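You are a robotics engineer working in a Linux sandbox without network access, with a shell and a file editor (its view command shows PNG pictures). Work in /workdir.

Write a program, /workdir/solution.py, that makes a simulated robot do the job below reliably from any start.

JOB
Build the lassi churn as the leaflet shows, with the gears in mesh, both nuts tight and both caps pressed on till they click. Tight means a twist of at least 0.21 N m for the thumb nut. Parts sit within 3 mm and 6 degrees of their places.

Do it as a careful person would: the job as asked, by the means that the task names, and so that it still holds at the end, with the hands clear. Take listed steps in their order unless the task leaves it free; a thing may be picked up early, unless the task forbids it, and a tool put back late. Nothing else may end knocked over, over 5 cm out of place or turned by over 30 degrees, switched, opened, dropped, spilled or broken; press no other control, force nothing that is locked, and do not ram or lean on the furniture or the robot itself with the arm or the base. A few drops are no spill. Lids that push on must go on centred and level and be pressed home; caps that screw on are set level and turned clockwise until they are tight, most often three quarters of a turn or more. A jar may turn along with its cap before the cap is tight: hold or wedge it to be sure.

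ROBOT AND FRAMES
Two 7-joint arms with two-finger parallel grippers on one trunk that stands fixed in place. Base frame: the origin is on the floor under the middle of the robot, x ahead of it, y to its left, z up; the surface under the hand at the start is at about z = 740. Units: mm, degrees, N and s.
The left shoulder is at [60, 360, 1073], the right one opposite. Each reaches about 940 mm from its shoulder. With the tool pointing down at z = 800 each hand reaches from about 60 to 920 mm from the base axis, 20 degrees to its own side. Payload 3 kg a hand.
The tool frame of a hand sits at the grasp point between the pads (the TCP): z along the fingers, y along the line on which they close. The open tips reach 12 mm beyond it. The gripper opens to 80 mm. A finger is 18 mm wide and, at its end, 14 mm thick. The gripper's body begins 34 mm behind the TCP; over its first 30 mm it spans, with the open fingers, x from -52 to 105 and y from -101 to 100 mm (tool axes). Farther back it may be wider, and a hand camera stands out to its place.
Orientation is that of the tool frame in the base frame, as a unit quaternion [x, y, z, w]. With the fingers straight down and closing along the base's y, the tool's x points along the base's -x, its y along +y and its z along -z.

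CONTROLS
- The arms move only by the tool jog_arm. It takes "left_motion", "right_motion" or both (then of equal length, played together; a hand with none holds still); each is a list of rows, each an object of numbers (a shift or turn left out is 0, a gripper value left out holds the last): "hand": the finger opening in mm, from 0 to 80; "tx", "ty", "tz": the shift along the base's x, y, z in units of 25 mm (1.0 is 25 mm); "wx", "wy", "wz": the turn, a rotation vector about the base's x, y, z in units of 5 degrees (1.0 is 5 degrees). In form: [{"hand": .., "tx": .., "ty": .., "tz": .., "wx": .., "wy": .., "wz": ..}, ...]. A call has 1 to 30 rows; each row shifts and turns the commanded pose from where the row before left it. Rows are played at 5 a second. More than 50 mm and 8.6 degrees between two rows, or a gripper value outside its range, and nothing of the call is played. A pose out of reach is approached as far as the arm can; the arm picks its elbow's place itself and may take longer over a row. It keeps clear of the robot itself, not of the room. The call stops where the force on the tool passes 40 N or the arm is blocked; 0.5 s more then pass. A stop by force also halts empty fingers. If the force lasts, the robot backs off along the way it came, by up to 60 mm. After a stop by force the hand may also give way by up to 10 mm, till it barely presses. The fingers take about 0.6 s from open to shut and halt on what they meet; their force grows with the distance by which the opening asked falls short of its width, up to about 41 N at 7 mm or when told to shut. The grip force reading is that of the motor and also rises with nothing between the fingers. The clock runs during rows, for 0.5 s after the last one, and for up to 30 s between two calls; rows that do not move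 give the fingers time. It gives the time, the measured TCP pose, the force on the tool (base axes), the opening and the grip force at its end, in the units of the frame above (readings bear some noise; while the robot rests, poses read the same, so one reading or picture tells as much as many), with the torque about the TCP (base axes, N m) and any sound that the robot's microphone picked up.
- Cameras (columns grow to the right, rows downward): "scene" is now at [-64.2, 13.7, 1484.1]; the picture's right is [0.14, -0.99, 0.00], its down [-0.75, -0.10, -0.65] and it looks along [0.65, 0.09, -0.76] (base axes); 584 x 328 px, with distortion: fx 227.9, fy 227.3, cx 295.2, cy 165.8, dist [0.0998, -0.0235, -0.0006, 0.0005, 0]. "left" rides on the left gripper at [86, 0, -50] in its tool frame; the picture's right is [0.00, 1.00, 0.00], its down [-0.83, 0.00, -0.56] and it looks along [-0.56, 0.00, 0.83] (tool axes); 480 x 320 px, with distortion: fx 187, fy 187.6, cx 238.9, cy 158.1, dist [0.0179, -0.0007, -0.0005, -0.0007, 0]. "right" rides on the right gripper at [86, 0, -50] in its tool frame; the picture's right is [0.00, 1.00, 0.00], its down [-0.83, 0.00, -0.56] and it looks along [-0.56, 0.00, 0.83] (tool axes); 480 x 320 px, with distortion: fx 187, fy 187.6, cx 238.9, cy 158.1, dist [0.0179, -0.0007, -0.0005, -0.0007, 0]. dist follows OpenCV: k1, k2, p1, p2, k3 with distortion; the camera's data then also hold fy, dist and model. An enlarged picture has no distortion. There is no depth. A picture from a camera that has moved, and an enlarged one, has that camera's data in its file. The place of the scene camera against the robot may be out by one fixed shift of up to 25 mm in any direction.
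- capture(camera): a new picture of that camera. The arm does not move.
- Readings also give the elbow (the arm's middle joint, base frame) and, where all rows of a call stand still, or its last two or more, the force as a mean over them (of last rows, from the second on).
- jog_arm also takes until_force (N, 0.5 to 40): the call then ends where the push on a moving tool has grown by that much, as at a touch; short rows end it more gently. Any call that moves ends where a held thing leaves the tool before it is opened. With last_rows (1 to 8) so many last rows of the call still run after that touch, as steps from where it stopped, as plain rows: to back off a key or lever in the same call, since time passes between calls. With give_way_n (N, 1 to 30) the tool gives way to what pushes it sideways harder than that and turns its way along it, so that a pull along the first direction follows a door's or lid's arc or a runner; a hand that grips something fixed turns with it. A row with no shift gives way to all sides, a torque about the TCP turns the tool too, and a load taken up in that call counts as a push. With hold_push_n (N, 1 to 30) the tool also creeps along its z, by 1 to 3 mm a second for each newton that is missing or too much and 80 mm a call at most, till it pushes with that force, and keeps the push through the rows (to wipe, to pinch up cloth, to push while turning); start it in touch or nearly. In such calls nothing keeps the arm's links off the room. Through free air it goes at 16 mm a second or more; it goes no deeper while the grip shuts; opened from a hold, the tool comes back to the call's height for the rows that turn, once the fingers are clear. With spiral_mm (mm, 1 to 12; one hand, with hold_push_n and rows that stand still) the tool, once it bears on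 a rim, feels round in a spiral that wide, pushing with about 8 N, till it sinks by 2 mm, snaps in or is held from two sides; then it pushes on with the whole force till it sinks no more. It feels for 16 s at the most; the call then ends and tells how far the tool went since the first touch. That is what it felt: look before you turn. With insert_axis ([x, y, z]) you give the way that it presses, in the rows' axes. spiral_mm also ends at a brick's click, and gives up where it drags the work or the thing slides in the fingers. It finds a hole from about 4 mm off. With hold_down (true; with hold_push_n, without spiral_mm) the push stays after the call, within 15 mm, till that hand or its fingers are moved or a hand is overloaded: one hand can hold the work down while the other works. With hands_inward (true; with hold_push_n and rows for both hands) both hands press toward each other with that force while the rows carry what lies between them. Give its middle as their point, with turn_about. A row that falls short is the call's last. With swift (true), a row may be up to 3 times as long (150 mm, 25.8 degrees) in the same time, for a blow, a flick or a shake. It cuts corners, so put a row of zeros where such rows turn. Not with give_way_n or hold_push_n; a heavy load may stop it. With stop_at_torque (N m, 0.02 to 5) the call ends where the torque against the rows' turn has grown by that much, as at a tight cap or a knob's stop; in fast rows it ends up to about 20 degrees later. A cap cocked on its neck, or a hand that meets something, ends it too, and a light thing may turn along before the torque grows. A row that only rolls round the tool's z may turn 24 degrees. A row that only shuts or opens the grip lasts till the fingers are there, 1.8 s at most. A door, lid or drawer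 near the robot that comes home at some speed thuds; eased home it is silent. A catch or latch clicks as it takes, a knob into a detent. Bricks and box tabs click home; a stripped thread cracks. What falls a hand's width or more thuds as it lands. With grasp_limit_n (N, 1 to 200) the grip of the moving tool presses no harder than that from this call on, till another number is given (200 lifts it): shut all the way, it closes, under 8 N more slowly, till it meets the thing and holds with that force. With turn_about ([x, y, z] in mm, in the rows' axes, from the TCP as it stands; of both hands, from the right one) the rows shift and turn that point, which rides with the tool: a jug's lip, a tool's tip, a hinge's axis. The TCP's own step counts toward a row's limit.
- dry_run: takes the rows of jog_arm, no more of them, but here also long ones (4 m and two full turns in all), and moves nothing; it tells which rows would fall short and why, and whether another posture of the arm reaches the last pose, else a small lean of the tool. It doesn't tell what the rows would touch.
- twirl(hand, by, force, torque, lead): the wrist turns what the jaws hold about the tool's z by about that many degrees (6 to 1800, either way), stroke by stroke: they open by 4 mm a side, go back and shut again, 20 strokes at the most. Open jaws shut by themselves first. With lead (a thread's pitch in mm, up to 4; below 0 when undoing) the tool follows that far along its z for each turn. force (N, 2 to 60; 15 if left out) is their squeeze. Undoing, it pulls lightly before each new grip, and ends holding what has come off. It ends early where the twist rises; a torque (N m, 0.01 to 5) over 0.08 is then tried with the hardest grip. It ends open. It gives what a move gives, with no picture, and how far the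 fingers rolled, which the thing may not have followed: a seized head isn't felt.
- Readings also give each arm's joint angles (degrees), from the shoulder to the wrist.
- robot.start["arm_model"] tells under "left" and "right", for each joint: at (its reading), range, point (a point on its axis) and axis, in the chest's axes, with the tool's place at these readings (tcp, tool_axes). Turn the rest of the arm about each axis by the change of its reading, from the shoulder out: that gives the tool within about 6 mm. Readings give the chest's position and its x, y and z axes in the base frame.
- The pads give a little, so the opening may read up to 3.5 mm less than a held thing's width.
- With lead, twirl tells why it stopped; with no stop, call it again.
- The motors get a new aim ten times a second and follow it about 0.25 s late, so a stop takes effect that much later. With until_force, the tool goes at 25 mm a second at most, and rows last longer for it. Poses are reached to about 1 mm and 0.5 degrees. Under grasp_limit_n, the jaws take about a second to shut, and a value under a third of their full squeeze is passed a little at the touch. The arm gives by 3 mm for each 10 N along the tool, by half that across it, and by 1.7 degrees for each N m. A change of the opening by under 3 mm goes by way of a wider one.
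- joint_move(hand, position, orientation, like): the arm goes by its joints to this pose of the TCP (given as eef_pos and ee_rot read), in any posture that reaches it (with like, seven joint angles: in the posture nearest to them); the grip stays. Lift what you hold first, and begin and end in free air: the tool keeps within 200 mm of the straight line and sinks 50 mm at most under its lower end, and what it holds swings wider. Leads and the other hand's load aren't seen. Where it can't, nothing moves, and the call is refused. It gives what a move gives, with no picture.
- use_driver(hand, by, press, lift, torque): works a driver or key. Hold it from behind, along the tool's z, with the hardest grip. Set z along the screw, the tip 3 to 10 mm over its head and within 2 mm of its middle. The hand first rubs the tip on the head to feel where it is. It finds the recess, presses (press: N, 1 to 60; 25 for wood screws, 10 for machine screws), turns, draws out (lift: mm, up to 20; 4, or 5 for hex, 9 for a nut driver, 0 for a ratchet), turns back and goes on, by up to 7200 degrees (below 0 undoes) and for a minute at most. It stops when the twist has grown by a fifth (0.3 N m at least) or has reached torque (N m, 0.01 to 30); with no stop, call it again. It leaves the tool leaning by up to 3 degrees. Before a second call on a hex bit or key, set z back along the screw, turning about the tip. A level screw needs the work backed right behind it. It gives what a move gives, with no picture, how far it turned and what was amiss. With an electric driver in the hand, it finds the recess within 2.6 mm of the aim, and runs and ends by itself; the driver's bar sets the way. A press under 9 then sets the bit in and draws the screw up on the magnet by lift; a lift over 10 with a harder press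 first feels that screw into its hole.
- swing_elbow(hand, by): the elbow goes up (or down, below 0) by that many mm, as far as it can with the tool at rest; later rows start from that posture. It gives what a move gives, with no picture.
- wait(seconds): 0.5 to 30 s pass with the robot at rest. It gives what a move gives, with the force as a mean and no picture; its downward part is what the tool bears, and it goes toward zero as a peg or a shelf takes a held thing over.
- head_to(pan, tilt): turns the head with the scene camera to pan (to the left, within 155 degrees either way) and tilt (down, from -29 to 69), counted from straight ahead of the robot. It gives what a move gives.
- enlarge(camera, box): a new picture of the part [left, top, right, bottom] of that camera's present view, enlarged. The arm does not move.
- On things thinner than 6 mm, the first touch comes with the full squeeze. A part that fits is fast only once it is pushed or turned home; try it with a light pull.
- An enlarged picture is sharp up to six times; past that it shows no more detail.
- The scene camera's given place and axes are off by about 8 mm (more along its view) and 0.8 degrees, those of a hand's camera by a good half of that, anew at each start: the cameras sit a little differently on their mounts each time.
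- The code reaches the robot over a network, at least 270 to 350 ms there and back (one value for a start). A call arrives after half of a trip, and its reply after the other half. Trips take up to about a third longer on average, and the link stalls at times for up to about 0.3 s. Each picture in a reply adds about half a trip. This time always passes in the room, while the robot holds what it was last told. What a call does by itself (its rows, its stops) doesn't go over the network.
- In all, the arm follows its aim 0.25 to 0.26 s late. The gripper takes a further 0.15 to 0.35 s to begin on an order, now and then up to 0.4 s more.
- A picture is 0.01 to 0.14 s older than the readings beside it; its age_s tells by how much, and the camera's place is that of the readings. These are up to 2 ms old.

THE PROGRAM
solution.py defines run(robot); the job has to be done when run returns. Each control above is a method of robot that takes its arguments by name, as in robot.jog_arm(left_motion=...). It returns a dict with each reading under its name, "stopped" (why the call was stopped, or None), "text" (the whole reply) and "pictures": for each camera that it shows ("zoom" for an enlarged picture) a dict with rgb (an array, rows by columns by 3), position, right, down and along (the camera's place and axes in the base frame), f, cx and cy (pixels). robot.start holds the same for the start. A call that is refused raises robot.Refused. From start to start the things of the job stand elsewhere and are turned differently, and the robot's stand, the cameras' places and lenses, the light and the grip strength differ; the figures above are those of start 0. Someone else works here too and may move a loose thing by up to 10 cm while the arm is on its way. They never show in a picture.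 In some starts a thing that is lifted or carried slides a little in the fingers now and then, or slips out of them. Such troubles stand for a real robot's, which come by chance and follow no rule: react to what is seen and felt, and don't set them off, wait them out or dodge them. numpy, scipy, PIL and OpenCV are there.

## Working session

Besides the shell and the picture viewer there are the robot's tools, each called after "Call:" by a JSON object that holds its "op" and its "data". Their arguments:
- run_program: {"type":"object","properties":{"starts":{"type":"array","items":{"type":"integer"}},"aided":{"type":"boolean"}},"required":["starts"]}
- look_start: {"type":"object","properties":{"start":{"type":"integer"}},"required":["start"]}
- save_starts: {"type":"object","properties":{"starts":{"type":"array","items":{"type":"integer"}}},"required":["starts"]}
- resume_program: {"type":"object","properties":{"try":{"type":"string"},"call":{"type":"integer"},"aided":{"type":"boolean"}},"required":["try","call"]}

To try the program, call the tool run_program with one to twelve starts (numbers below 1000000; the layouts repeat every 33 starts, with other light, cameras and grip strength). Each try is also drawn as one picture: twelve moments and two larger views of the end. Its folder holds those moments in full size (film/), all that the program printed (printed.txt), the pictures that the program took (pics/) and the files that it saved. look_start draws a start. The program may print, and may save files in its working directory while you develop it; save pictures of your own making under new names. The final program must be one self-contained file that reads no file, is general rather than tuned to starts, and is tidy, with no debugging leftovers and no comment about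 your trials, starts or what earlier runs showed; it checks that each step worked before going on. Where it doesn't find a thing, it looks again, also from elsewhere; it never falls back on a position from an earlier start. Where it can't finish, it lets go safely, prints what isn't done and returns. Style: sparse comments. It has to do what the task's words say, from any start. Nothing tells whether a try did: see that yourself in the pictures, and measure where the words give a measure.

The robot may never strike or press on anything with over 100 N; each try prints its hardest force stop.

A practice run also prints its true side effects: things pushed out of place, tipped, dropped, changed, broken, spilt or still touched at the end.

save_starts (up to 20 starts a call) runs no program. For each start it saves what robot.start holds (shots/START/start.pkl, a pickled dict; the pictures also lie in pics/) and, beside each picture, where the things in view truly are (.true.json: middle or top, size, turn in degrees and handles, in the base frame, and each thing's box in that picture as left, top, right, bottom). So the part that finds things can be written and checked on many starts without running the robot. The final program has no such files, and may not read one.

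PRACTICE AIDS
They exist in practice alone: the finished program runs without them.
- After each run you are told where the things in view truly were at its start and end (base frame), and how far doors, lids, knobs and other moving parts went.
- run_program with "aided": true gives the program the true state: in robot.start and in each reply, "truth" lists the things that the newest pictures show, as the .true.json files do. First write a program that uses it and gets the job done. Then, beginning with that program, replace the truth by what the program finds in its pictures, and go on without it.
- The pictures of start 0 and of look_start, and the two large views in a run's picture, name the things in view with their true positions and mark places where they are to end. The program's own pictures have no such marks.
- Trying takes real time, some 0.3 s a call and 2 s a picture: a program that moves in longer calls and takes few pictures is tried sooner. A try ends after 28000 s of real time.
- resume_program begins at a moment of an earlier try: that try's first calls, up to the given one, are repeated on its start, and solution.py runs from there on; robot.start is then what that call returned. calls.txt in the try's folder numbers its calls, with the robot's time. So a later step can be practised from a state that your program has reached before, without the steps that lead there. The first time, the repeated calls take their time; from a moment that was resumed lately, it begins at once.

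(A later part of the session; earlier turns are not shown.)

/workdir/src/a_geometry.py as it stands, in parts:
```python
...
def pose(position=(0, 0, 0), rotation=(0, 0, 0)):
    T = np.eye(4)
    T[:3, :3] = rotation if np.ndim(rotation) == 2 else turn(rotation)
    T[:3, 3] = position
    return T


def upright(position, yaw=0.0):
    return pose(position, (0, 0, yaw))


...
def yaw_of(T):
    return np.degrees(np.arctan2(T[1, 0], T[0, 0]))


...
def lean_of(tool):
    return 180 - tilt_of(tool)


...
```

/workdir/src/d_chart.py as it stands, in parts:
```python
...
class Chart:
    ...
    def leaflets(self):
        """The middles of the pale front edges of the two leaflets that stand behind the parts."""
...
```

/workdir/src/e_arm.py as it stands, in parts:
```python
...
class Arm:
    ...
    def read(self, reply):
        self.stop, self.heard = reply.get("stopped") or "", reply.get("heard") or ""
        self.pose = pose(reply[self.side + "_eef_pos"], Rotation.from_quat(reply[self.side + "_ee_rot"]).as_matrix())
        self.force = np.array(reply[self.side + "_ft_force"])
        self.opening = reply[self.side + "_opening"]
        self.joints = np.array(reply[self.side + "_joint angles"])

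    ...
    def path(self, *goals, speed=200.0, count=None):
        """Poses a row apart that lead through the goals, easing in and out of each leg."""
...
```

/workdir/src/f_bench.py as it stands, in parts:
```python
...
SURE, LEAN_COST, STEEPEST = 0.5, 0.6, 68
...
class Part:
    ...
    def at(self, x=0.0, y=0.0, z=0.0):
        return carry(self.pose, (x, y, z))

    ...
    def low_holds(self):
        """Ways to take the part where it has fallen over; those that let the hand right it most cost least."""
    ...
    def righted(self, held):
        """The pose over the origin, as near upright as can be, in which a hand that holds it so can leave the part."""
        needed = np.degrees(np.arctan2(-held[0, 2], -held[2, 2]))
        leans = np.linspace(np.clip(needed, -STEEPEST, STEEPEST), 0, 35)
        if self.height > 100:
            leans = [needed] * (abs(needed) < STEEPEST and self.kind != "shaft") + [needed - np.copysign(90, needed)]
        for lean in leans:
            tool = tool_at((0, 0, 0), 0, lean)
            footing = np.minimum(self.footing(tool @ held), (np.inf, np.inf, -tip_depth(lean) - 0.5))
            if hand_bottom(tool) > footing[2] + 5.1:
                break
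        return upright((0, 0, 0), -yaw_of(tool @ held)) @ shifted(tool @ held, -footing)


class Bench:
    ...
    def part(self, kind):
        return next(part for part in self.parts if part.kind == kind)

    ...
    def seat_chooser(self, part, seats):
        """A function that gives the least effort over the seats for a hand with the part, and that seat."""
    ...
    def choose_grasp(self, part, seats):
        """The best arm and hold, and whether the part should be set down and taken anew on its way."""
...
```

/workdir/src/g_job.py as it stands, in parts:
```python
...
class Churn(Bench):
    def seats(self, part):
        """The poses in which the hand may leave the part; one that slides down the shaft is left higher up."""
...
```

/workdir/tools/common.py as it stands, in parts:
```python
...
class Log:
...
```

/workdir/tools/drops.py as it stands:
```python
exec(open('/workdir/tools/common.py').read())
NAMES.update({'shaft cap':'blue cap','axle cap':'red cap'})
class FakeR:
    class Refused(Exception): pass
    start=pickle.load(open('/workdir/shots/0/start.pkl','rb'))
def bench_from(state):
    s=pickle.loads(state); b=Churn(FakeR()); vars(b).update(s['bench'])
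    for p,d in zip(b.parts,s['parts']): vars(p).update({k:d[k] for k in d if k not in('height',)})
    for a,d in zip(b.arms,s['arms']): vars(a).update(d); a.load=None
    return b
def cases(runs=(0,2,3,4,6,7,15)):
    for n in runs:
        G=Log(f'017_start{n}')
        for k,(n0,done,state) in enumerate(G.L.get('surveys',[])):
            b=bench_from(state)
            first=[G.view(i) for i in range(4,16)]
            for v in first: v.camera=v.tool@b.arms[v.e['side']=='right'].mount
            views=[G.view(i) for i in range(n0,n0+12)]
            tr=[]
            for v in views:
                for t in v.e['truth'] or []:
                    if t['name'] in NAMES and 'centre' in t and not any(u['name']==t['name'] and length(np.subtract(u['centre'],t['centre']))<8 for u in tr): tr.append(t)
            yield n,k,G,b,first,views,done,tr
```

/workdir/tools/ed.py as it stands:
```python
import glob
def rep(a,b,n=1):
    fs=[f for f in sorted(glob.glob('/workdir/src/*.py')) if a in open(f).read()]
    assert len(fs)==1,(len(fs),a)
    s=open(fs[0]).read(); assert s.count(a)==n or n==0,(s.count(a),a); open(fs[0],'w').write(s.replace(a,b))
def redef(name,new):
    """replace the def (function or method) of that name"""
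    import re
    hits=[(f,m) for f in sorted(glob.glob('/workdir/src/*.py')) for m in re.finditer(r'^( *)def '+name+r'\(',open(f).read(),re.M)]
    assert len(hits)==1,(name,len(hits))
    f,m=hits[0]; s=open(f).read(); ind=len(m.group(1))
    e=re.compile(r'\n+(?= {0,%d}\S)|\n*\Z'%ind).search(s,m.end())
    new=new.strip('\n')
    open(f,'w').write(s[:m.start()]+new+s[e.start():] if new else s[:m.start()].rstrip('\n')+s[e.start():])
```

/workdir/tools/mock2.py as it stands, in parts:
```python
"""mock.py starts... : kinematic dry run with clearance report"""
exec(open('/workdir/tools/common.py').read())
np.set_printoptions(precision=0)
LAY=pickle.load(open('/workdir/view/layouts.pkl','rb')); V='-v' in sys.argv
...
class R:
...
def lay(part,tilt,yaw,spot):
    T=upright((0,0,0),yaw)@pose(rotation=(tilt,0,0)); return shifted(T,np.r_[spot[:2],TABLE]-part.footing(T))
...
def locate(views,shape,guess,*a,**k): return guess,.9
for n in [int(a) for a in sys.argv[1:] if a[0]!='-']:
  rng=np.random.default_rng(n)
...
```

```bash
cd /workdir && python3 - <<'E'
import sys; sys.path.insert(0,'/workdir/tools')
from ed import *
rep('''            leans = [needed] * (abs(needed) < STEEPEST and self.kind != "shaft") + [needed - np.copysign(90, needed)]
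''','''            level = needed - np.copysign(90, needed)
            leans = (needed, level) if self.kind == "pillar" and abs(needed) < STEEPEST else (level,)
''')
E
export OMP_NUM_THREADS=1; python3 tools/mock2.py 0 1 2 3 > /tmp/o1 2>&1 & python3 tools/mock2.py 4 5 6 7 > /tmp/o2 2>&1; wait; if grep -q Traceback /tmp/o1 /tmp/o2; then tail -8 /tmp/o1 ; tail -8 /tmp/o2; else cat /tmp/o1 /tmp/o2 | sort -s -k2,2 | sed 's/  */ /g; s/\.//g'; fi
```

```text
0 blue cap 90 [ 482 -115] g-12(103) s56(38) g-42(38) s21(27) g-0(0) cpu 4 hand:0
1 blue cap 180 [ 443 -207] g-45(40) s109(31) g-36(49) s27(27) g-0(0) cpu 4 fold:-20
2 blue cap 180 [ 556 -127] g-45(42) s109(20) g-36(56) s27(27) g-0(1) cpu 3 
3 blue cap 180 [ 835 -265] g-45(41) s109(22) g-42(36) s21(27) g-0(0) cpu 4 
4 blue cap 90 [706 182] g-15(102) s59(42) g15(75) s29(41) g-0(1) cpu 3 hand:2 arm:2
5 blue cap 90 [ 539 -123] g-42(37) s21(27) g-0(0) cpu 2 
6 blue cap 180 [ 605 -119] g-45(65) s109(20) g-42(38) s21(27) g-0(0) cpu 3 
7 blue cap 90 [595 -28] g27(44) s17(38) g-0(0) cpu 2 
0 bush 180 [ 615 -221] g-45(37) s107(28) g-42(36) s18(25) g-0(2) cpu 3 
1 bush 90 [ 755 -305] g-45(34) s15(35) g-0(0) cpu 2 
2 bush 180 [ 622 -352] g-45(37) s107(26) g-33(51) s27(27) g-0(0) cpu 3 
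3 bush 180 [557 -76] g-45(57) s107(28) g-42(38) s18(25) g-0(2) cpu 3 
4 bush 90 [770 -45] g6(88) s32(42) g-0(0) cpu 2 
5 bush 180 [684 -72] g-45(72) s107(26) g-45(34) s15(30) g-0(0) cpu 3 hand:3
6 bush 90 [632 46] g-42(44) s18(26) g-0(2) cpu 2 
7 bush 180 [438 80] g-45(39) s107(26) g-39(43) s21(27) g-0(8) cpu 4 
0 nut 180 [ 386 -218] g-45(42) s107(24) g-45(33) s17(26) g-0(1) cpu 3 
1 nut 90 [ 537 -319] g27(35) s15(47) g-0(13) cpu 4 
2 nut 90 [453 82] g27e(91) s90(36) g27(36) s15(44) g-0(6) cpu 3 
3 nut 180 [ 614 -200] g-45(38) s107(23) g-42(36) s20(28) g-0(0) cpu 3 
4 nut 180 [ 572 -220] g-45(64) s107(21) g27(40) s15(41) g-0(5) cpu 4 
5 nut 180 [483 -28] g-45(37) s107(21) g-45(32) s17(26) g-0(0) cpu 3 
6 nut 90 [435 -43] g-24(73) s39(22) g-0(1) cpu 2 
7 nut 90 [583 40] g-39(40) s24(22) g-0(3) cpu 2 
0 pillar 90 [ 696 -268] g-36(40) s0(35) g-0(0) cpu 2 
1 pillar 90 [ 688 -315] g-33(40) s0(39) g-0(3) cpu 2 
2 pillar 90 [ 599 -276] g-48(39) s0(25) g-0(0) cpu 2 
3 pillar 90 [ 609 -127] g-45(58) s0(29) g-0(0) cpu 2 
4 pillar 90 [371 -81] g-45(34) s0(28) g-0(0) cpu 2 fold:-30
5 pillar 90 [ 679 -259] g27(41) s0(38) g-0(2) cpu 2 
6 pillar 90 [ 470 -185] g-33(47) s0(35) g-0(0) cpu 2 
7 pillar 90 [497 -20] g-30(45) s0(36) g-0(0) cpu 3 
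0 pinion 180 [ 565 -392] g-48(34) s102(28) g-48(40) s42(22) g-0(1) cpu 4 
1 pinion 180 [ 536 -209] g-48(57) s102(32) g-42(55) s46(30) g-0(0) cpu 4 
2 pinion 180 [459 -67] g-48(36) s102(26) g-36(63) s52(28) g-0(0) cpu 3 
3 pinion 180 [ 431 -135] g-48(38) s102(26) g18(85) s50(43) g-0(1) cpu 3 
4 pinion 180 [ 458 -232] g-48(32) s102(25) g27(36) s41(40) g-0(0) cpu 3 
5 pinion 180 [ 865 -236] g-45(67) s105(26) g-45(52) s45(21) g-0(0) cpu 3 
6 pinion 180 [553 -28] g-48(60) s102(26) g27(62) s41(42) g-0(1) cpu 3 
7 pinion 180 [ 784 -120] g-48(48) s102(26) g-48(35) s42(22) g-0(8) cpu 4 
0 shaft 92 [806 333] FAILED no hand can get at the shaft cpu 0 
1 shaft 92 [817 220] FAILED no hand can get at the shaft cpu 0 
2 shaft 92 [765 219] g9(188) s90(4) g15(95) cpu 7 
3 shaft 92 [756 122] FAILED no hand can get at the shaft cpu 0 
4 shaft 92 [741 389] g0(153) s90(1) g0(150) s90(1) g0(150) s90(1) g0(150) s90(1) g0(150) s90(1) g0(150) s90(1) g0(150) s90(1) g0(150) s90(1) FAILED the shaft will not stand upright cpu 47 
5 shaft 92 [813 264] FAILED no hand can get at the shaft cpu 0 
6 shaft 92 [725 394] g-0(166) s90(1) g-0(150) s90(1) g-0(150) s90(1) g-0(150) s90(1) g-0(150) s90(1) g-0(150) s90(1) g-0(150) s90(1) g-0(150) s90(1) FAILED the shaft will not stand upright cpu 26 
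7 shaft 92 [750 397] g15(95) cpu 4 
0 spacer 90 [491 377] g-45(36) s19(29) g-0(0) cpu 2 
1 spacer 90 [723 16] g-6e(102) s90(21) g-36(52) s27(26) g-0(0) cpu 3 
2 spacer 90 [686 473] g27(40) s17(40) g-0(0) cpu 1 
3 spacer 90 [810 314] g27(40) s17(40) g-0(0) cpu 1 
4 spacer 90 [682 596] g-42(38) s21(27) g-6(7) cpu 2 
5 spacer 90 [751 339] g24(54) s19(39) g-0(2) cpu 1 
6 spacer 90 [352 350] g-42(50) s21(27) g-0(0) cpu 1 fold:-3
7 spacer 90 [514 310] FAILED no hand can get at the spacer cpu 1 
0 wheel 180 [342 447] g-48(77) s96(34) g-48(32) s15(24) g-0(0) cpu 3 
1 wheel 157 [536 452] g-48(33) s73(30) g-48(28) s15(24) g-0(0) cpu 2 
2 wheel 180 [617 387] g-48(39) s96(29) g-24(58) s35(25) g-0(0) cpu 2 
3 wheel 180 [532 390] g-48(39) s96(29) g-42(32) s20(24) g-0(0) cpu 2 
4 wheel 157 [584 376] g-48(32) s73(30) g-39(39) s23(23) g-6(8) cpu 3 
5 wheel 157 [482 463] g-48(33) s73(30) g-48(30) s15(23) g-0(2) cpu 2 
6 wheel 180 [448 411] g-48(55) s96(29) g-48(43) s15(25) g-6(8) cpu 3 fold:0
7 wheel 180 [416 576] g-48(41) s96(30) g9(78) s29(49) g-0(2) cpu 2 
```

```bash
cd /workdir && cat > /tmp/f.py <<'E'
s=open('/workdir/tools/mock2.py').read(); exec(s[:s.rindex("for n in [int(a)")])
for n in LAY:
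    r=R(n); b=r.b=Churn(r); P,b.leaflets=LAY[n]; part=b.shaft
    for p,(T,y) in zip(b.parts,P): p.pose=T
    b.holder=b.shaft.pose
    for p in b.parts[:2]: p.fitted=True; p.pose=upright(b.base.at(p.offset,z=p.level),yaw_of(b.base.pose))
    part.pose=lay(part,92,0,np.array([600,0,0.])); out=[]
    for h in part.low_holds():
        lean=round(-np.degrees(np.arcsin((part.pose@h.tool)[2,0])))
        if h.tool[2,3]>120 and lean_of(h.tool)<80 and lean in(24,-45):
            out.append((lean,[round(min(b.seat_chooser(part,S)(a,h.held,8)[0],999)) for S in (b.seats(part),[upright(b.holder[:3,3],y) for y in range(0,360,12)]) for a in b.arms]))
    print(n,b.base.at()[:2],round(yaw_of(b.base.pose)),out)
E
python3 /tmp/f.py; cat > /tmp/g.py <<'E'
exec(open('/workdir/tools/drops.py').read())
Ts=iter(pickle.load(open('/tmp/sh.pkl','rb')))
def note(*a,**k): print('  ',*a)
for n in (0,2,3,4,6,7,15):
    G=Log(f'017_start{n}'); b=bench_from(G.L['surveys'][0][2]); T=next(Ts)
    for i,home in G.L['surveys'][0][1]: b.parts[i].pose=home
    p=b.parts[1]; p.pose=upright(b.base.at(z=22)); p.fitted=True; b.shaft.pose=T
    print(n,b.leaflets[0],b.holder[:2,3],b.shaft.at(),b.shaft.at(z=159))
    try: b.choose_grasp(b.shaft,b.seats(b.shaft))
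    except Trouble as e: print('  ',e)
E
python3 /tmp/g.py | sed 's/  */ /g; s/\.[0-9]*//g'
```

```text
0 [435.  22.] 5 [(-45, [28, 28, 28, 999]), (24, [41, 41, 42, 999])]
11 [531. -54.] 70 [(-45, [28, 28, 28, 31]), (24, [44, 42, 42, 51])]
18 [531.  20.] 177 [(-45, [28, 28, 28, 999]), (24, [41, 42, 44, 999])]
5 [664.  98.] 88 [(-45, [28, 28, 28, 999]), (24, [44, 43, 45, 999])]
1 [456. 102.] 150 [(-45, [28, 28, 28, 36]), (24, [41, 46, 42, 207])]
10 [567.  32.] 87 [(-45, [28, 28, 28, 52]), (24, [43, 43, 45, 433])]
12 [417.  14.] 160 [(-45, [28, 28, 28, 999]), (24, [41, 47, 42, 999])]
13 [556. 157.] 52 [(-45, [28, 28, 28, 999]), (24, [46, 41, 42, 999])]
14 [586. 169.] 98 [(-45, [28, 28, 28, 999]), (24, [43, 43, 41, 999])]
2 [561.  60.] 91 [(-45, [28, 28, 28, 37]), (24, [43, 43, 45, 305])]
3 [448.  76.] 6 [(-45, [28, 28, 28, 55]), (24, [41, 41, 42, 337])]
4 [580. 118.] 90 [(-45, [28, 28, 28, 999]), (24, [43, 43, 41, 999])]
6 [531. 142.] 21 [(-45, [28, 28, 28, 999]), (24, [41, 47, 43, 999])]
7 [402. 222.] 3 [(-45, [30, 28, 28, 999]), (24, [41, 76, 42, 999])]
8 [596. -16.] 91 [(-45, [28, 28, 28, 999]), (24, [43, 43, 45, 999])]
9 [578.  24.] 91 [(-45, [28, 28, 28, 70]), (24, [43, 43, 41, 508])]
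0 [ 832 -614 ] [787 266] [781 287 774] [807 133 742]
 no hand can get at the shaft
2 [837 74] [709 234] [721 259 773] [782 116 740]
 no hand can get at the shaft
3 [841 22 ] [766 223 ] [760 227 773] [776 72 742]
 no hand can get at the shaft
4 [835 125] [750 305] [675 386 746] [816 312 742]
 no hand can get at the shaft
6 [ 834 -563] [657 362] [656 376 773] [706 229 742]
 grasp shaft left [682 299 763 -14 -4 -71] 8 30 21 STAGE 169
7 [835 178 ] [784 372 ] [732 392 747] [774 239 744]
 no hand can get at the shaft
15 [837 175] [728 462] [703 473 776] [823 374 741]
 grasp shaft left [767 420 764 0 0 -39] 8 30 16 STAGE 154
```

```bash
cd /workdir && wc -l src/*.py && cat src/a_geometry.py src/b_shapes.py
```

```text
  129 src/a_geometry.py
  221 src/b_shapes.py
  168 src/c_vision.py
  158 src/d_chart.py
  210 src/e_arm.py
  552 src/f_bench.py
  251 src/g_job.py
 1689 total
"""Builds the lassi churn: finds the parts with the hand cameras and fits them in the leaflet's order."""
from collections import namedtuple
from contextlib import suppress
from functools import cached_property, lru_cache
from itertools import product

import cv2
import numpy as np
from scipy.optimize import least_squares
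from scipy.spatial.transform import Rotation

TABLE = 740.0
UP = np.array([0.0, 0.0, 1.0])


class Trouble(Exception):
    """A step did not go as it should."""


class Hitch(Trouble):
    """A trouble that leaves the part in the hand."""


class Slip(Trouble):
    """The part has left the fingers."""


class Loss(Trouble):
    """A trouble that trying again will not mend."""


# ---------------------------------------------------------------- poses

def turn(vector):
    return cv2.Rodrigues(np.radians(np.asarray(vector, float)))[0]


def turn_of(R):
    return Rotation.from_matrix(R[:3, :3]).as_rotvec(degrees=True)


def pose(position=(0, 0, 0), rotation=(0, 0, 0)):
    T = np.eye(4)
    T[:3, :3] = rotation if np.ndim(rotation) == 2 else turn(rotation)
    T[:3, 3] = position
    return T


def upright(position, yaw=0.0):
    return pose(position, (0, 0, yaw))


def inverse(T):
    return pose(-T[:3, 3] @ T[:3, :3], T[:3, :3].T)


def carry(T, points):
    return np.asarray(points, float) @ T[:3, :3].T + T[:3, 3]


def shifted(T, by):
    return pose(T[:3, 3] + by, T[:3, :3])


def at_height(T, z):
    return shifted(T, (z - T[2, 3]) * UP)


def slid_to(T, z):
    """The pose moved to a height, along its own axis if that is near upright."""
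    axis = T[:3, 2] if tilt_of(T) < 8 else UP
    return shifted(T, (z - T[2, 3]) / axis[2] * axis)


def yaw_of(T):
    return np.degrees(np.arctan2(T[1, 0], T[0, 0]))


def tilt_of(T):
    return np.degrees(np.arccos(np.clip(T[2, 2], -1, 1)))


def lean_of(tool):
    return 180 - tilt_of(tool)


def heading(yaw):
    return np.array([np.cos(np.radians(yaw)), np.sin(np.radians(yaw)), 0.0])


def bearing(vector):
    return np.degrees(np.arctan2(vector[1], vector[0]))


def wrap(angle, period=360):
    return (angle + period / 2) % period - period / 2


def length(vectors):
    return np.linalg.norm(vectors, axis=-1)


def unit(vectors):
    return vectors / np.maximum(length(vectors), 1e-9)[..., None]


def swing(a, b):
    """The shortest rotation that takes direction a to direction b."""
    axis = np.cross(a, b)
    return turn(unit(axis) * np.degrees(np.arctan2(length(axis), np.dot(a, b))))


def grid(*axes):
    return np.stack(np.meshgrid(*axes, indexing="ij"), -1).reshape(-1, len(axes))


def circle(radius, count, start=0.0):
    angles = np.radians(start + np.arange(count) * 360 / count)
    return radius * np.c_[np.cos(angles), np.sin(angles)]


def spins(yaws):
    return [(0, 0, yaw) for yaw in yaws]


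def shifts(step):
    return [pose((x, y, 0)) for x, y in np.r_[circle(step, 5), circle(2 * step, 8)]]


# ---------------------------------------------------------------- shapes

class Shape:
    """Edge samples (point, tangent, the two face normals, weight as a crease) and convex solids."""

    def __init__(self, edges=(), solids=()):
        self.edges = np.array(edges, float).reshape(-1, 13)
        self.solids = list(solids)

    def __add__(self, other):
        return Shape(np.r_[self.edges, other.edges], self.solids + other.solids)

    def placed(self, T):
        edges = self.edges.copy()
        edges[:, :12] = (edges[:, :12].reshape(-1, 3) @ T[:3, :3].T).reshape(-1, 12)
        edges[:, :3] += T[:3, 3]
        back = np.linalg.inv(T)
        return Shape(edges, [planes @ back for planes in self.solids])

    def repeated(self, count, start=0.0):
        copies = (self.placed(upright((0, 0, 0), start + 360 * k / count)) for k in range(count))
        return sum(copies, Shape())

    def blank(self):
        return Shape((), self.solids)

    @cached_property
    def cloud(self):
        points = self.edges[:, :3]
        return points[np.unique(np.round(points / [4, 4, 1]), axis=0, return_index=True)[1]]

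    def above(self, height):
        return Shape(self.edges[self.edges[:, 2] > height], self.solids)

    def hides(self, eye, points):
        hidden = np.zeros(len(points), bool)
        for planes in self.solids:
            near = planes[:, :3] @ eye + planes[:, 3]
            slope = (points - eye) @ planes[:, :3].T + 1e-9
            cut = -near / slope
            enters = np.where(slope < 0, cut, 0).max(1, initial=0)
            leaves = np.where(slope > 0, cut, 1).min(1, initial=1)
            hidden |= enters < leaves
        return hidden

    def outline(self, eye, cover=None):
        """Points, tangents and weights of the edges that show from the eye."""
        sight = eye - self.edges[:, :3]
        first = (self.edges[:, 6:9] * sight).sum(1) > 0
        second = (self.edges[:, 9:12] * sight).sum(1) > 0
        weight = np.where(first != second, 1.0, first * self.edges[:, 12])
        edges, weight = self.edges[weight > 0], weight[weight > 0]
        shown = ~self.hides(eye, edges[:, :3])
        if cover is not None:
            shown &= ~cover.hides(eye, edges[:, :3])
        return edges[shown, :3], edges[shown, 3:6], weight[shown]


def solid(corners, low, high, inset=0.15):
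    corners = np.asarray(corners, float)
    side = unit(np.roll(corners, -1, 0) - corners)
    normals = np.c_[side[:, 1], -side[:, 0]]
    walls = np.c_[normals, np.zeros(len(corners)), inset - (normals * corners).sum(1)]
    return Shape((), [np.r_[walls, [[0, 0, 1, inset - high], [0, 0, -1, inset + low]]]])


def rectangle(x0, x1, y0, y1):
    return [(x0, y0), (x1, y0), (x1, y1), (x0, y1)]


def line(a, b, first, second, crease, spacing):
    a, b = np.array(a, float), np.array(b, float)
    count = max(1, round(length(b - a) / spacing))
    return [np.r_[a + (b - a) * (k + 0.5) / count, unit(b - a), first, second, crease] for k in range(count)]


def prism(corners, low, high, spacing=2.0, crease=0.4):
    corners = np.asarray(corners, float)
    body = solid(corners, low, high)
    normals = body.solids[0][:len(corners), :3]
    edges = []
    for k, (a, b) in enumerate(zip(corners, np.roll(corners, -1, 0))):
        edges += line([*a, low], [*b, low], normals[k], -UP, crease, spacing)
        edges += line([*a, high], [*b, high], normals[k], UP, crease, spacing)
        edges += line([*a, low], [*a, high], normals[k], normals[k - 1], crease, spacing)
    return Shape(edges) + body


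def lathe(profile, count=40, spacing=2.0, crease=0.4):
    """The edges of a turned surface; the profile (radius, height) runs up the outside, then inward."""
    profile = np.array(profile, float)
    slope = unit(np.diff(profile, axis=0))
    edges = []

    def normal(k, angle):
        return heading(angle) * slope[k, 1] - UP * slope[k, 0]

    for angle in np.arange(count) * 360 / count:
        points = profile[:, :1] * heading(angle) + profile[:, 1:] * UP
        for k in range(len(slope)):
            if k:
                edges.append(np.r_[points[k], heading(angle + 90), normal(k - 1, angle), normal(k, angle), crease])
            if profile[k + 1, 1] - profile[k, 1] > 2.5:
                sides = normal(k, angle - 180 / count), normal(k, angle + 180 / count)
                edges += line(points[k], points[k + 1], *sides, 0, spacing)
    return Shape(edges)


def drum(radius, low, high, bevel=0.6, **style):
    body = solid(circle(radius, 20), low, high, 0.15 + bevel / 2)
    if not bevel:
        return lathe([(0, low), (radius, low), (radius, high), (0, high)], **style) + body
    inner = radius - bevel
    return lathe([(0, low), (inner, low), (radius, low + bevel), (radius, high - bevel), (inner, high), (0, high)],
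                 **{"crease": 0.2, **style}) + body


def contour(corners, z, spacing=1.5, crease=0.6):
    """An outline on a face that looks up, such as the mouth of a bore."""
    edges = []
    for a, b in zip(corners, np.roll(corners, -1, 0)):
        edges += line([*a, z], [*b, z], UP, UP, crease, spacing)
    return Shape(edges)


def hexagon(across_flats):
    return circle(across_flats / np.sqrt(3), 6, 30)


def mouth(radius, z, crease=0.6):
    return contour(circle(radius * 1.008, 24), z, 10, crease)


def underside(shape):
    return shape.placed(pose(rotation=(180, 0, 0)))


def bore(radius, height, crease=0.6):
    return mouth(radius, height, crease) + underside(mouth(radius, 0, crease))


def keyway(height):
    return contour(hexagon(11.5), height) + underside(contour(hexagon(11.5), 0))


def tooth(root, waist, tip):
    return prism([(root, -2), (waist, -2.1), (tip, -0.7), (tip, 0.7), (waist, 2.1), (root, 2)], 0, 9.4, 3)


def open_pads():
    strokes = [((8.8, 1.5, 9.66), (8.8, 8, 9.66)), ((8.8, 9.55, -5), (8.8, 9.55, 8)),
               ((8.8, 14.43, -4), (8.8, 14.43, 8)), ((7, 8.1, -6), (-7, 8.1, -6)),
               ((-7.76, 1, -6), (-7.76, 7.5, -6)), ((8.8, 10, -5.88), (8.8, 13.5, -5.88)),
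               ((-5, -0.14, -6), (-7.7, -0.14, -6))]
    pad = Shape([edge for a, b in strokes for edge in line(a, b, (1, 0, -1), (1, 0, -1), 1, 0.7)])
    pad = pad.placed(pose((0, 40, 0)))
    return pad + pad.placed(np.diag([1.0, -1, 1, 1]))


@lru_cache(None)
def fingers(opening):
    tip = solid(rectangle(-9.6, 9.6, -0.6, 16), -8, 12.8)
    shank = solid(rectangle(-11, 11, 8, 27), -36, -6)
    return (tip + shank).placed(pose((0, opening / 2, 0))).repeated(2)


BOARD, ROD_SPAN, ROD_TOP, AXLE_SPAN, HANDLE_SPAN = 22.0, 110.0, 162.0, 51.0, 24.4
ROD = drum(4, BOARD, ROD_TOP, 1.0, count=20, spacing=6)
RING = lathe([(55.65, BOARD), (55.65, 27.6), (52.73, 27.6), (50.7, 24.5)], 90, 9, 0.8)
HOLDER = drum(25, -4, 17.5, 0, count=48, spacing=4, crease=0.2)
FLANGE = contour(circle(7.8, 48), 22, 10, 1.0) + solid(circle(4.8, 12), 22, 149)
SHAFT_TIP = lathe([(3, 149), (3, 157.3), (1.6, 159), (0, 159)], 24, 1.0) + solid(circle(3, 12), 149, 158)
SHAFT_BAR = prism(hexagon(8), 22, 149, 3.0, 0.6) + SHAFT_TIP
POT_WALL = solid(rectangle(48.1, 49, -9.9, 9.9), 0, 87.8).repeated(16)
CAP = (lathe([(0, 0), (8.95, 0), (8.95, 11.8), (0, 14.5)], crease=0.3) + solid(circle(8.8, 20), 0, 11)
       + underside(mouth(3.5, 0, 1.0)))
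SOCKET = mouth(9, 23, 1.0) + mouth(6, 23, 1.0) + POT_WALL
AXLE = drum(5, 14, 41, count=20) + drum(3, 41, 50, 1.2, count=24)
HANDLE = (lathe([(4.9, 9.6), (4.9, 22), (8.9, 27.2), (8.9, 49.5), (5.8, 53.8), (0, 53.8)], crease=0.2)
          + solid(circle(4.7, 12), 9.6, 27) + solid(circle(8.6, 20), 27, 50))
SHAPES = {
    "base": prism(rectangle(-134.8, 134.8, -67.3, 67.3), 0, 19.5, 6, 0.1) + RING + ROD.placed(pose((ROD_SPAN, 0, 0))).repeated(2),
    "pot": lathe([(50, 6), (50, 88), (48, 88), (48, 6)], 90, 8, 1.0) + POT_WALL,
    "shaft": (drum(3, 0, 19, count=16) + drum(7.8, 19, 22, 0, count=48, crease=1.0)
              + drum(4.3, 22, 149, 0, count=16, spacing=4, crease=0) + SHAFT_TIP),
    "wheel": drum(11, 0, 18, 0) + keyway(18) + prism(rectangle(9, 33.8, -1.8, 1.8), 0.4, 8.6).repeated(6),
    "spacer": drum(10, 0, 12) + bore(6.1, 12, 0.3),
    "lid": drum(54, 0, 9, 0, count=90, crease=0.8) + drum(15, 9, 22) + mouth(7.2, 22, 0.2),
    "pillar": drum(14, 0, 112, spacing=4) + bore(6, 112, 0.3),
    "bridge": (prism(rectangle(-128, 128, -18, 18), 0, 14, 4) + mouth(9, 14, 1.0)
               + mouth(4.8, 14, 1.0).placed(pose((ROD_SPAN, 0, 0))).repeated(2) + AXLE.placed(pose((AXLE_SPAN, 0, 0)))),
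    "nut": drum(14, 4, 15) + drum(9, 0, 4) + bore(5.1, 15),
    "bush": drum(11.5, 11, 19) + drum(8.5, 0, 11) + bore(6, 19, 0.3),
    "collar": drum(12, 0, 8) + bore(6, 8, 0.3),
    "pinion": drum(11.15, 0, 19.9, 0) + keyway(19.9) + tooth(10, 14.2, 17.5).repeated(10),
    "crank": (drum(32.3, 0, 9.6, 0, count=24) + drum(11, 9.6, 19.8, 0) + mouth(6.6, 19.8)
              + tooth(31.5, 35.5, 38.5).repeated(24, 7.5) + HANDLE.placed(pose((HANDLE_SPAN, 0, 0)))),
    "blue cap": CAP,
    "red cap": CAP,
}


class Mark:
    """The top of a pin or the mouth of a hollow, at a height in its owner's shape and at a level in the churn."""

    def __init__(self, owner, shape, height, level):
        self.owner, self.shape, self.level = owner, shape.placed(pose(-height * UP)), level


MARKS = {
    "ring": Mark("base", RING, 27.6, 27.6),
    "socket": Mark("pot", SOCKET, 23, 45),
    "rim": Mark("pot", SHAPES["pot"].above(80), 88, 110),
    "shaft": Mark("shaft", SHAFT_BAR.above(120), 159, 185),
    "rod": Mark("base", ROD.above(140), ROD_TOP, ROD_TOP),
    "hole": Mark("bridge", mouth(9, 14, 1.0), 14, 148),
    "axle": Mark("bridge", AXLE.above(25), 50, 184),
}
PINS = {0: "shaft", AXLE_SPAN: "axle", ROD_SPAN: "rod"}
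```

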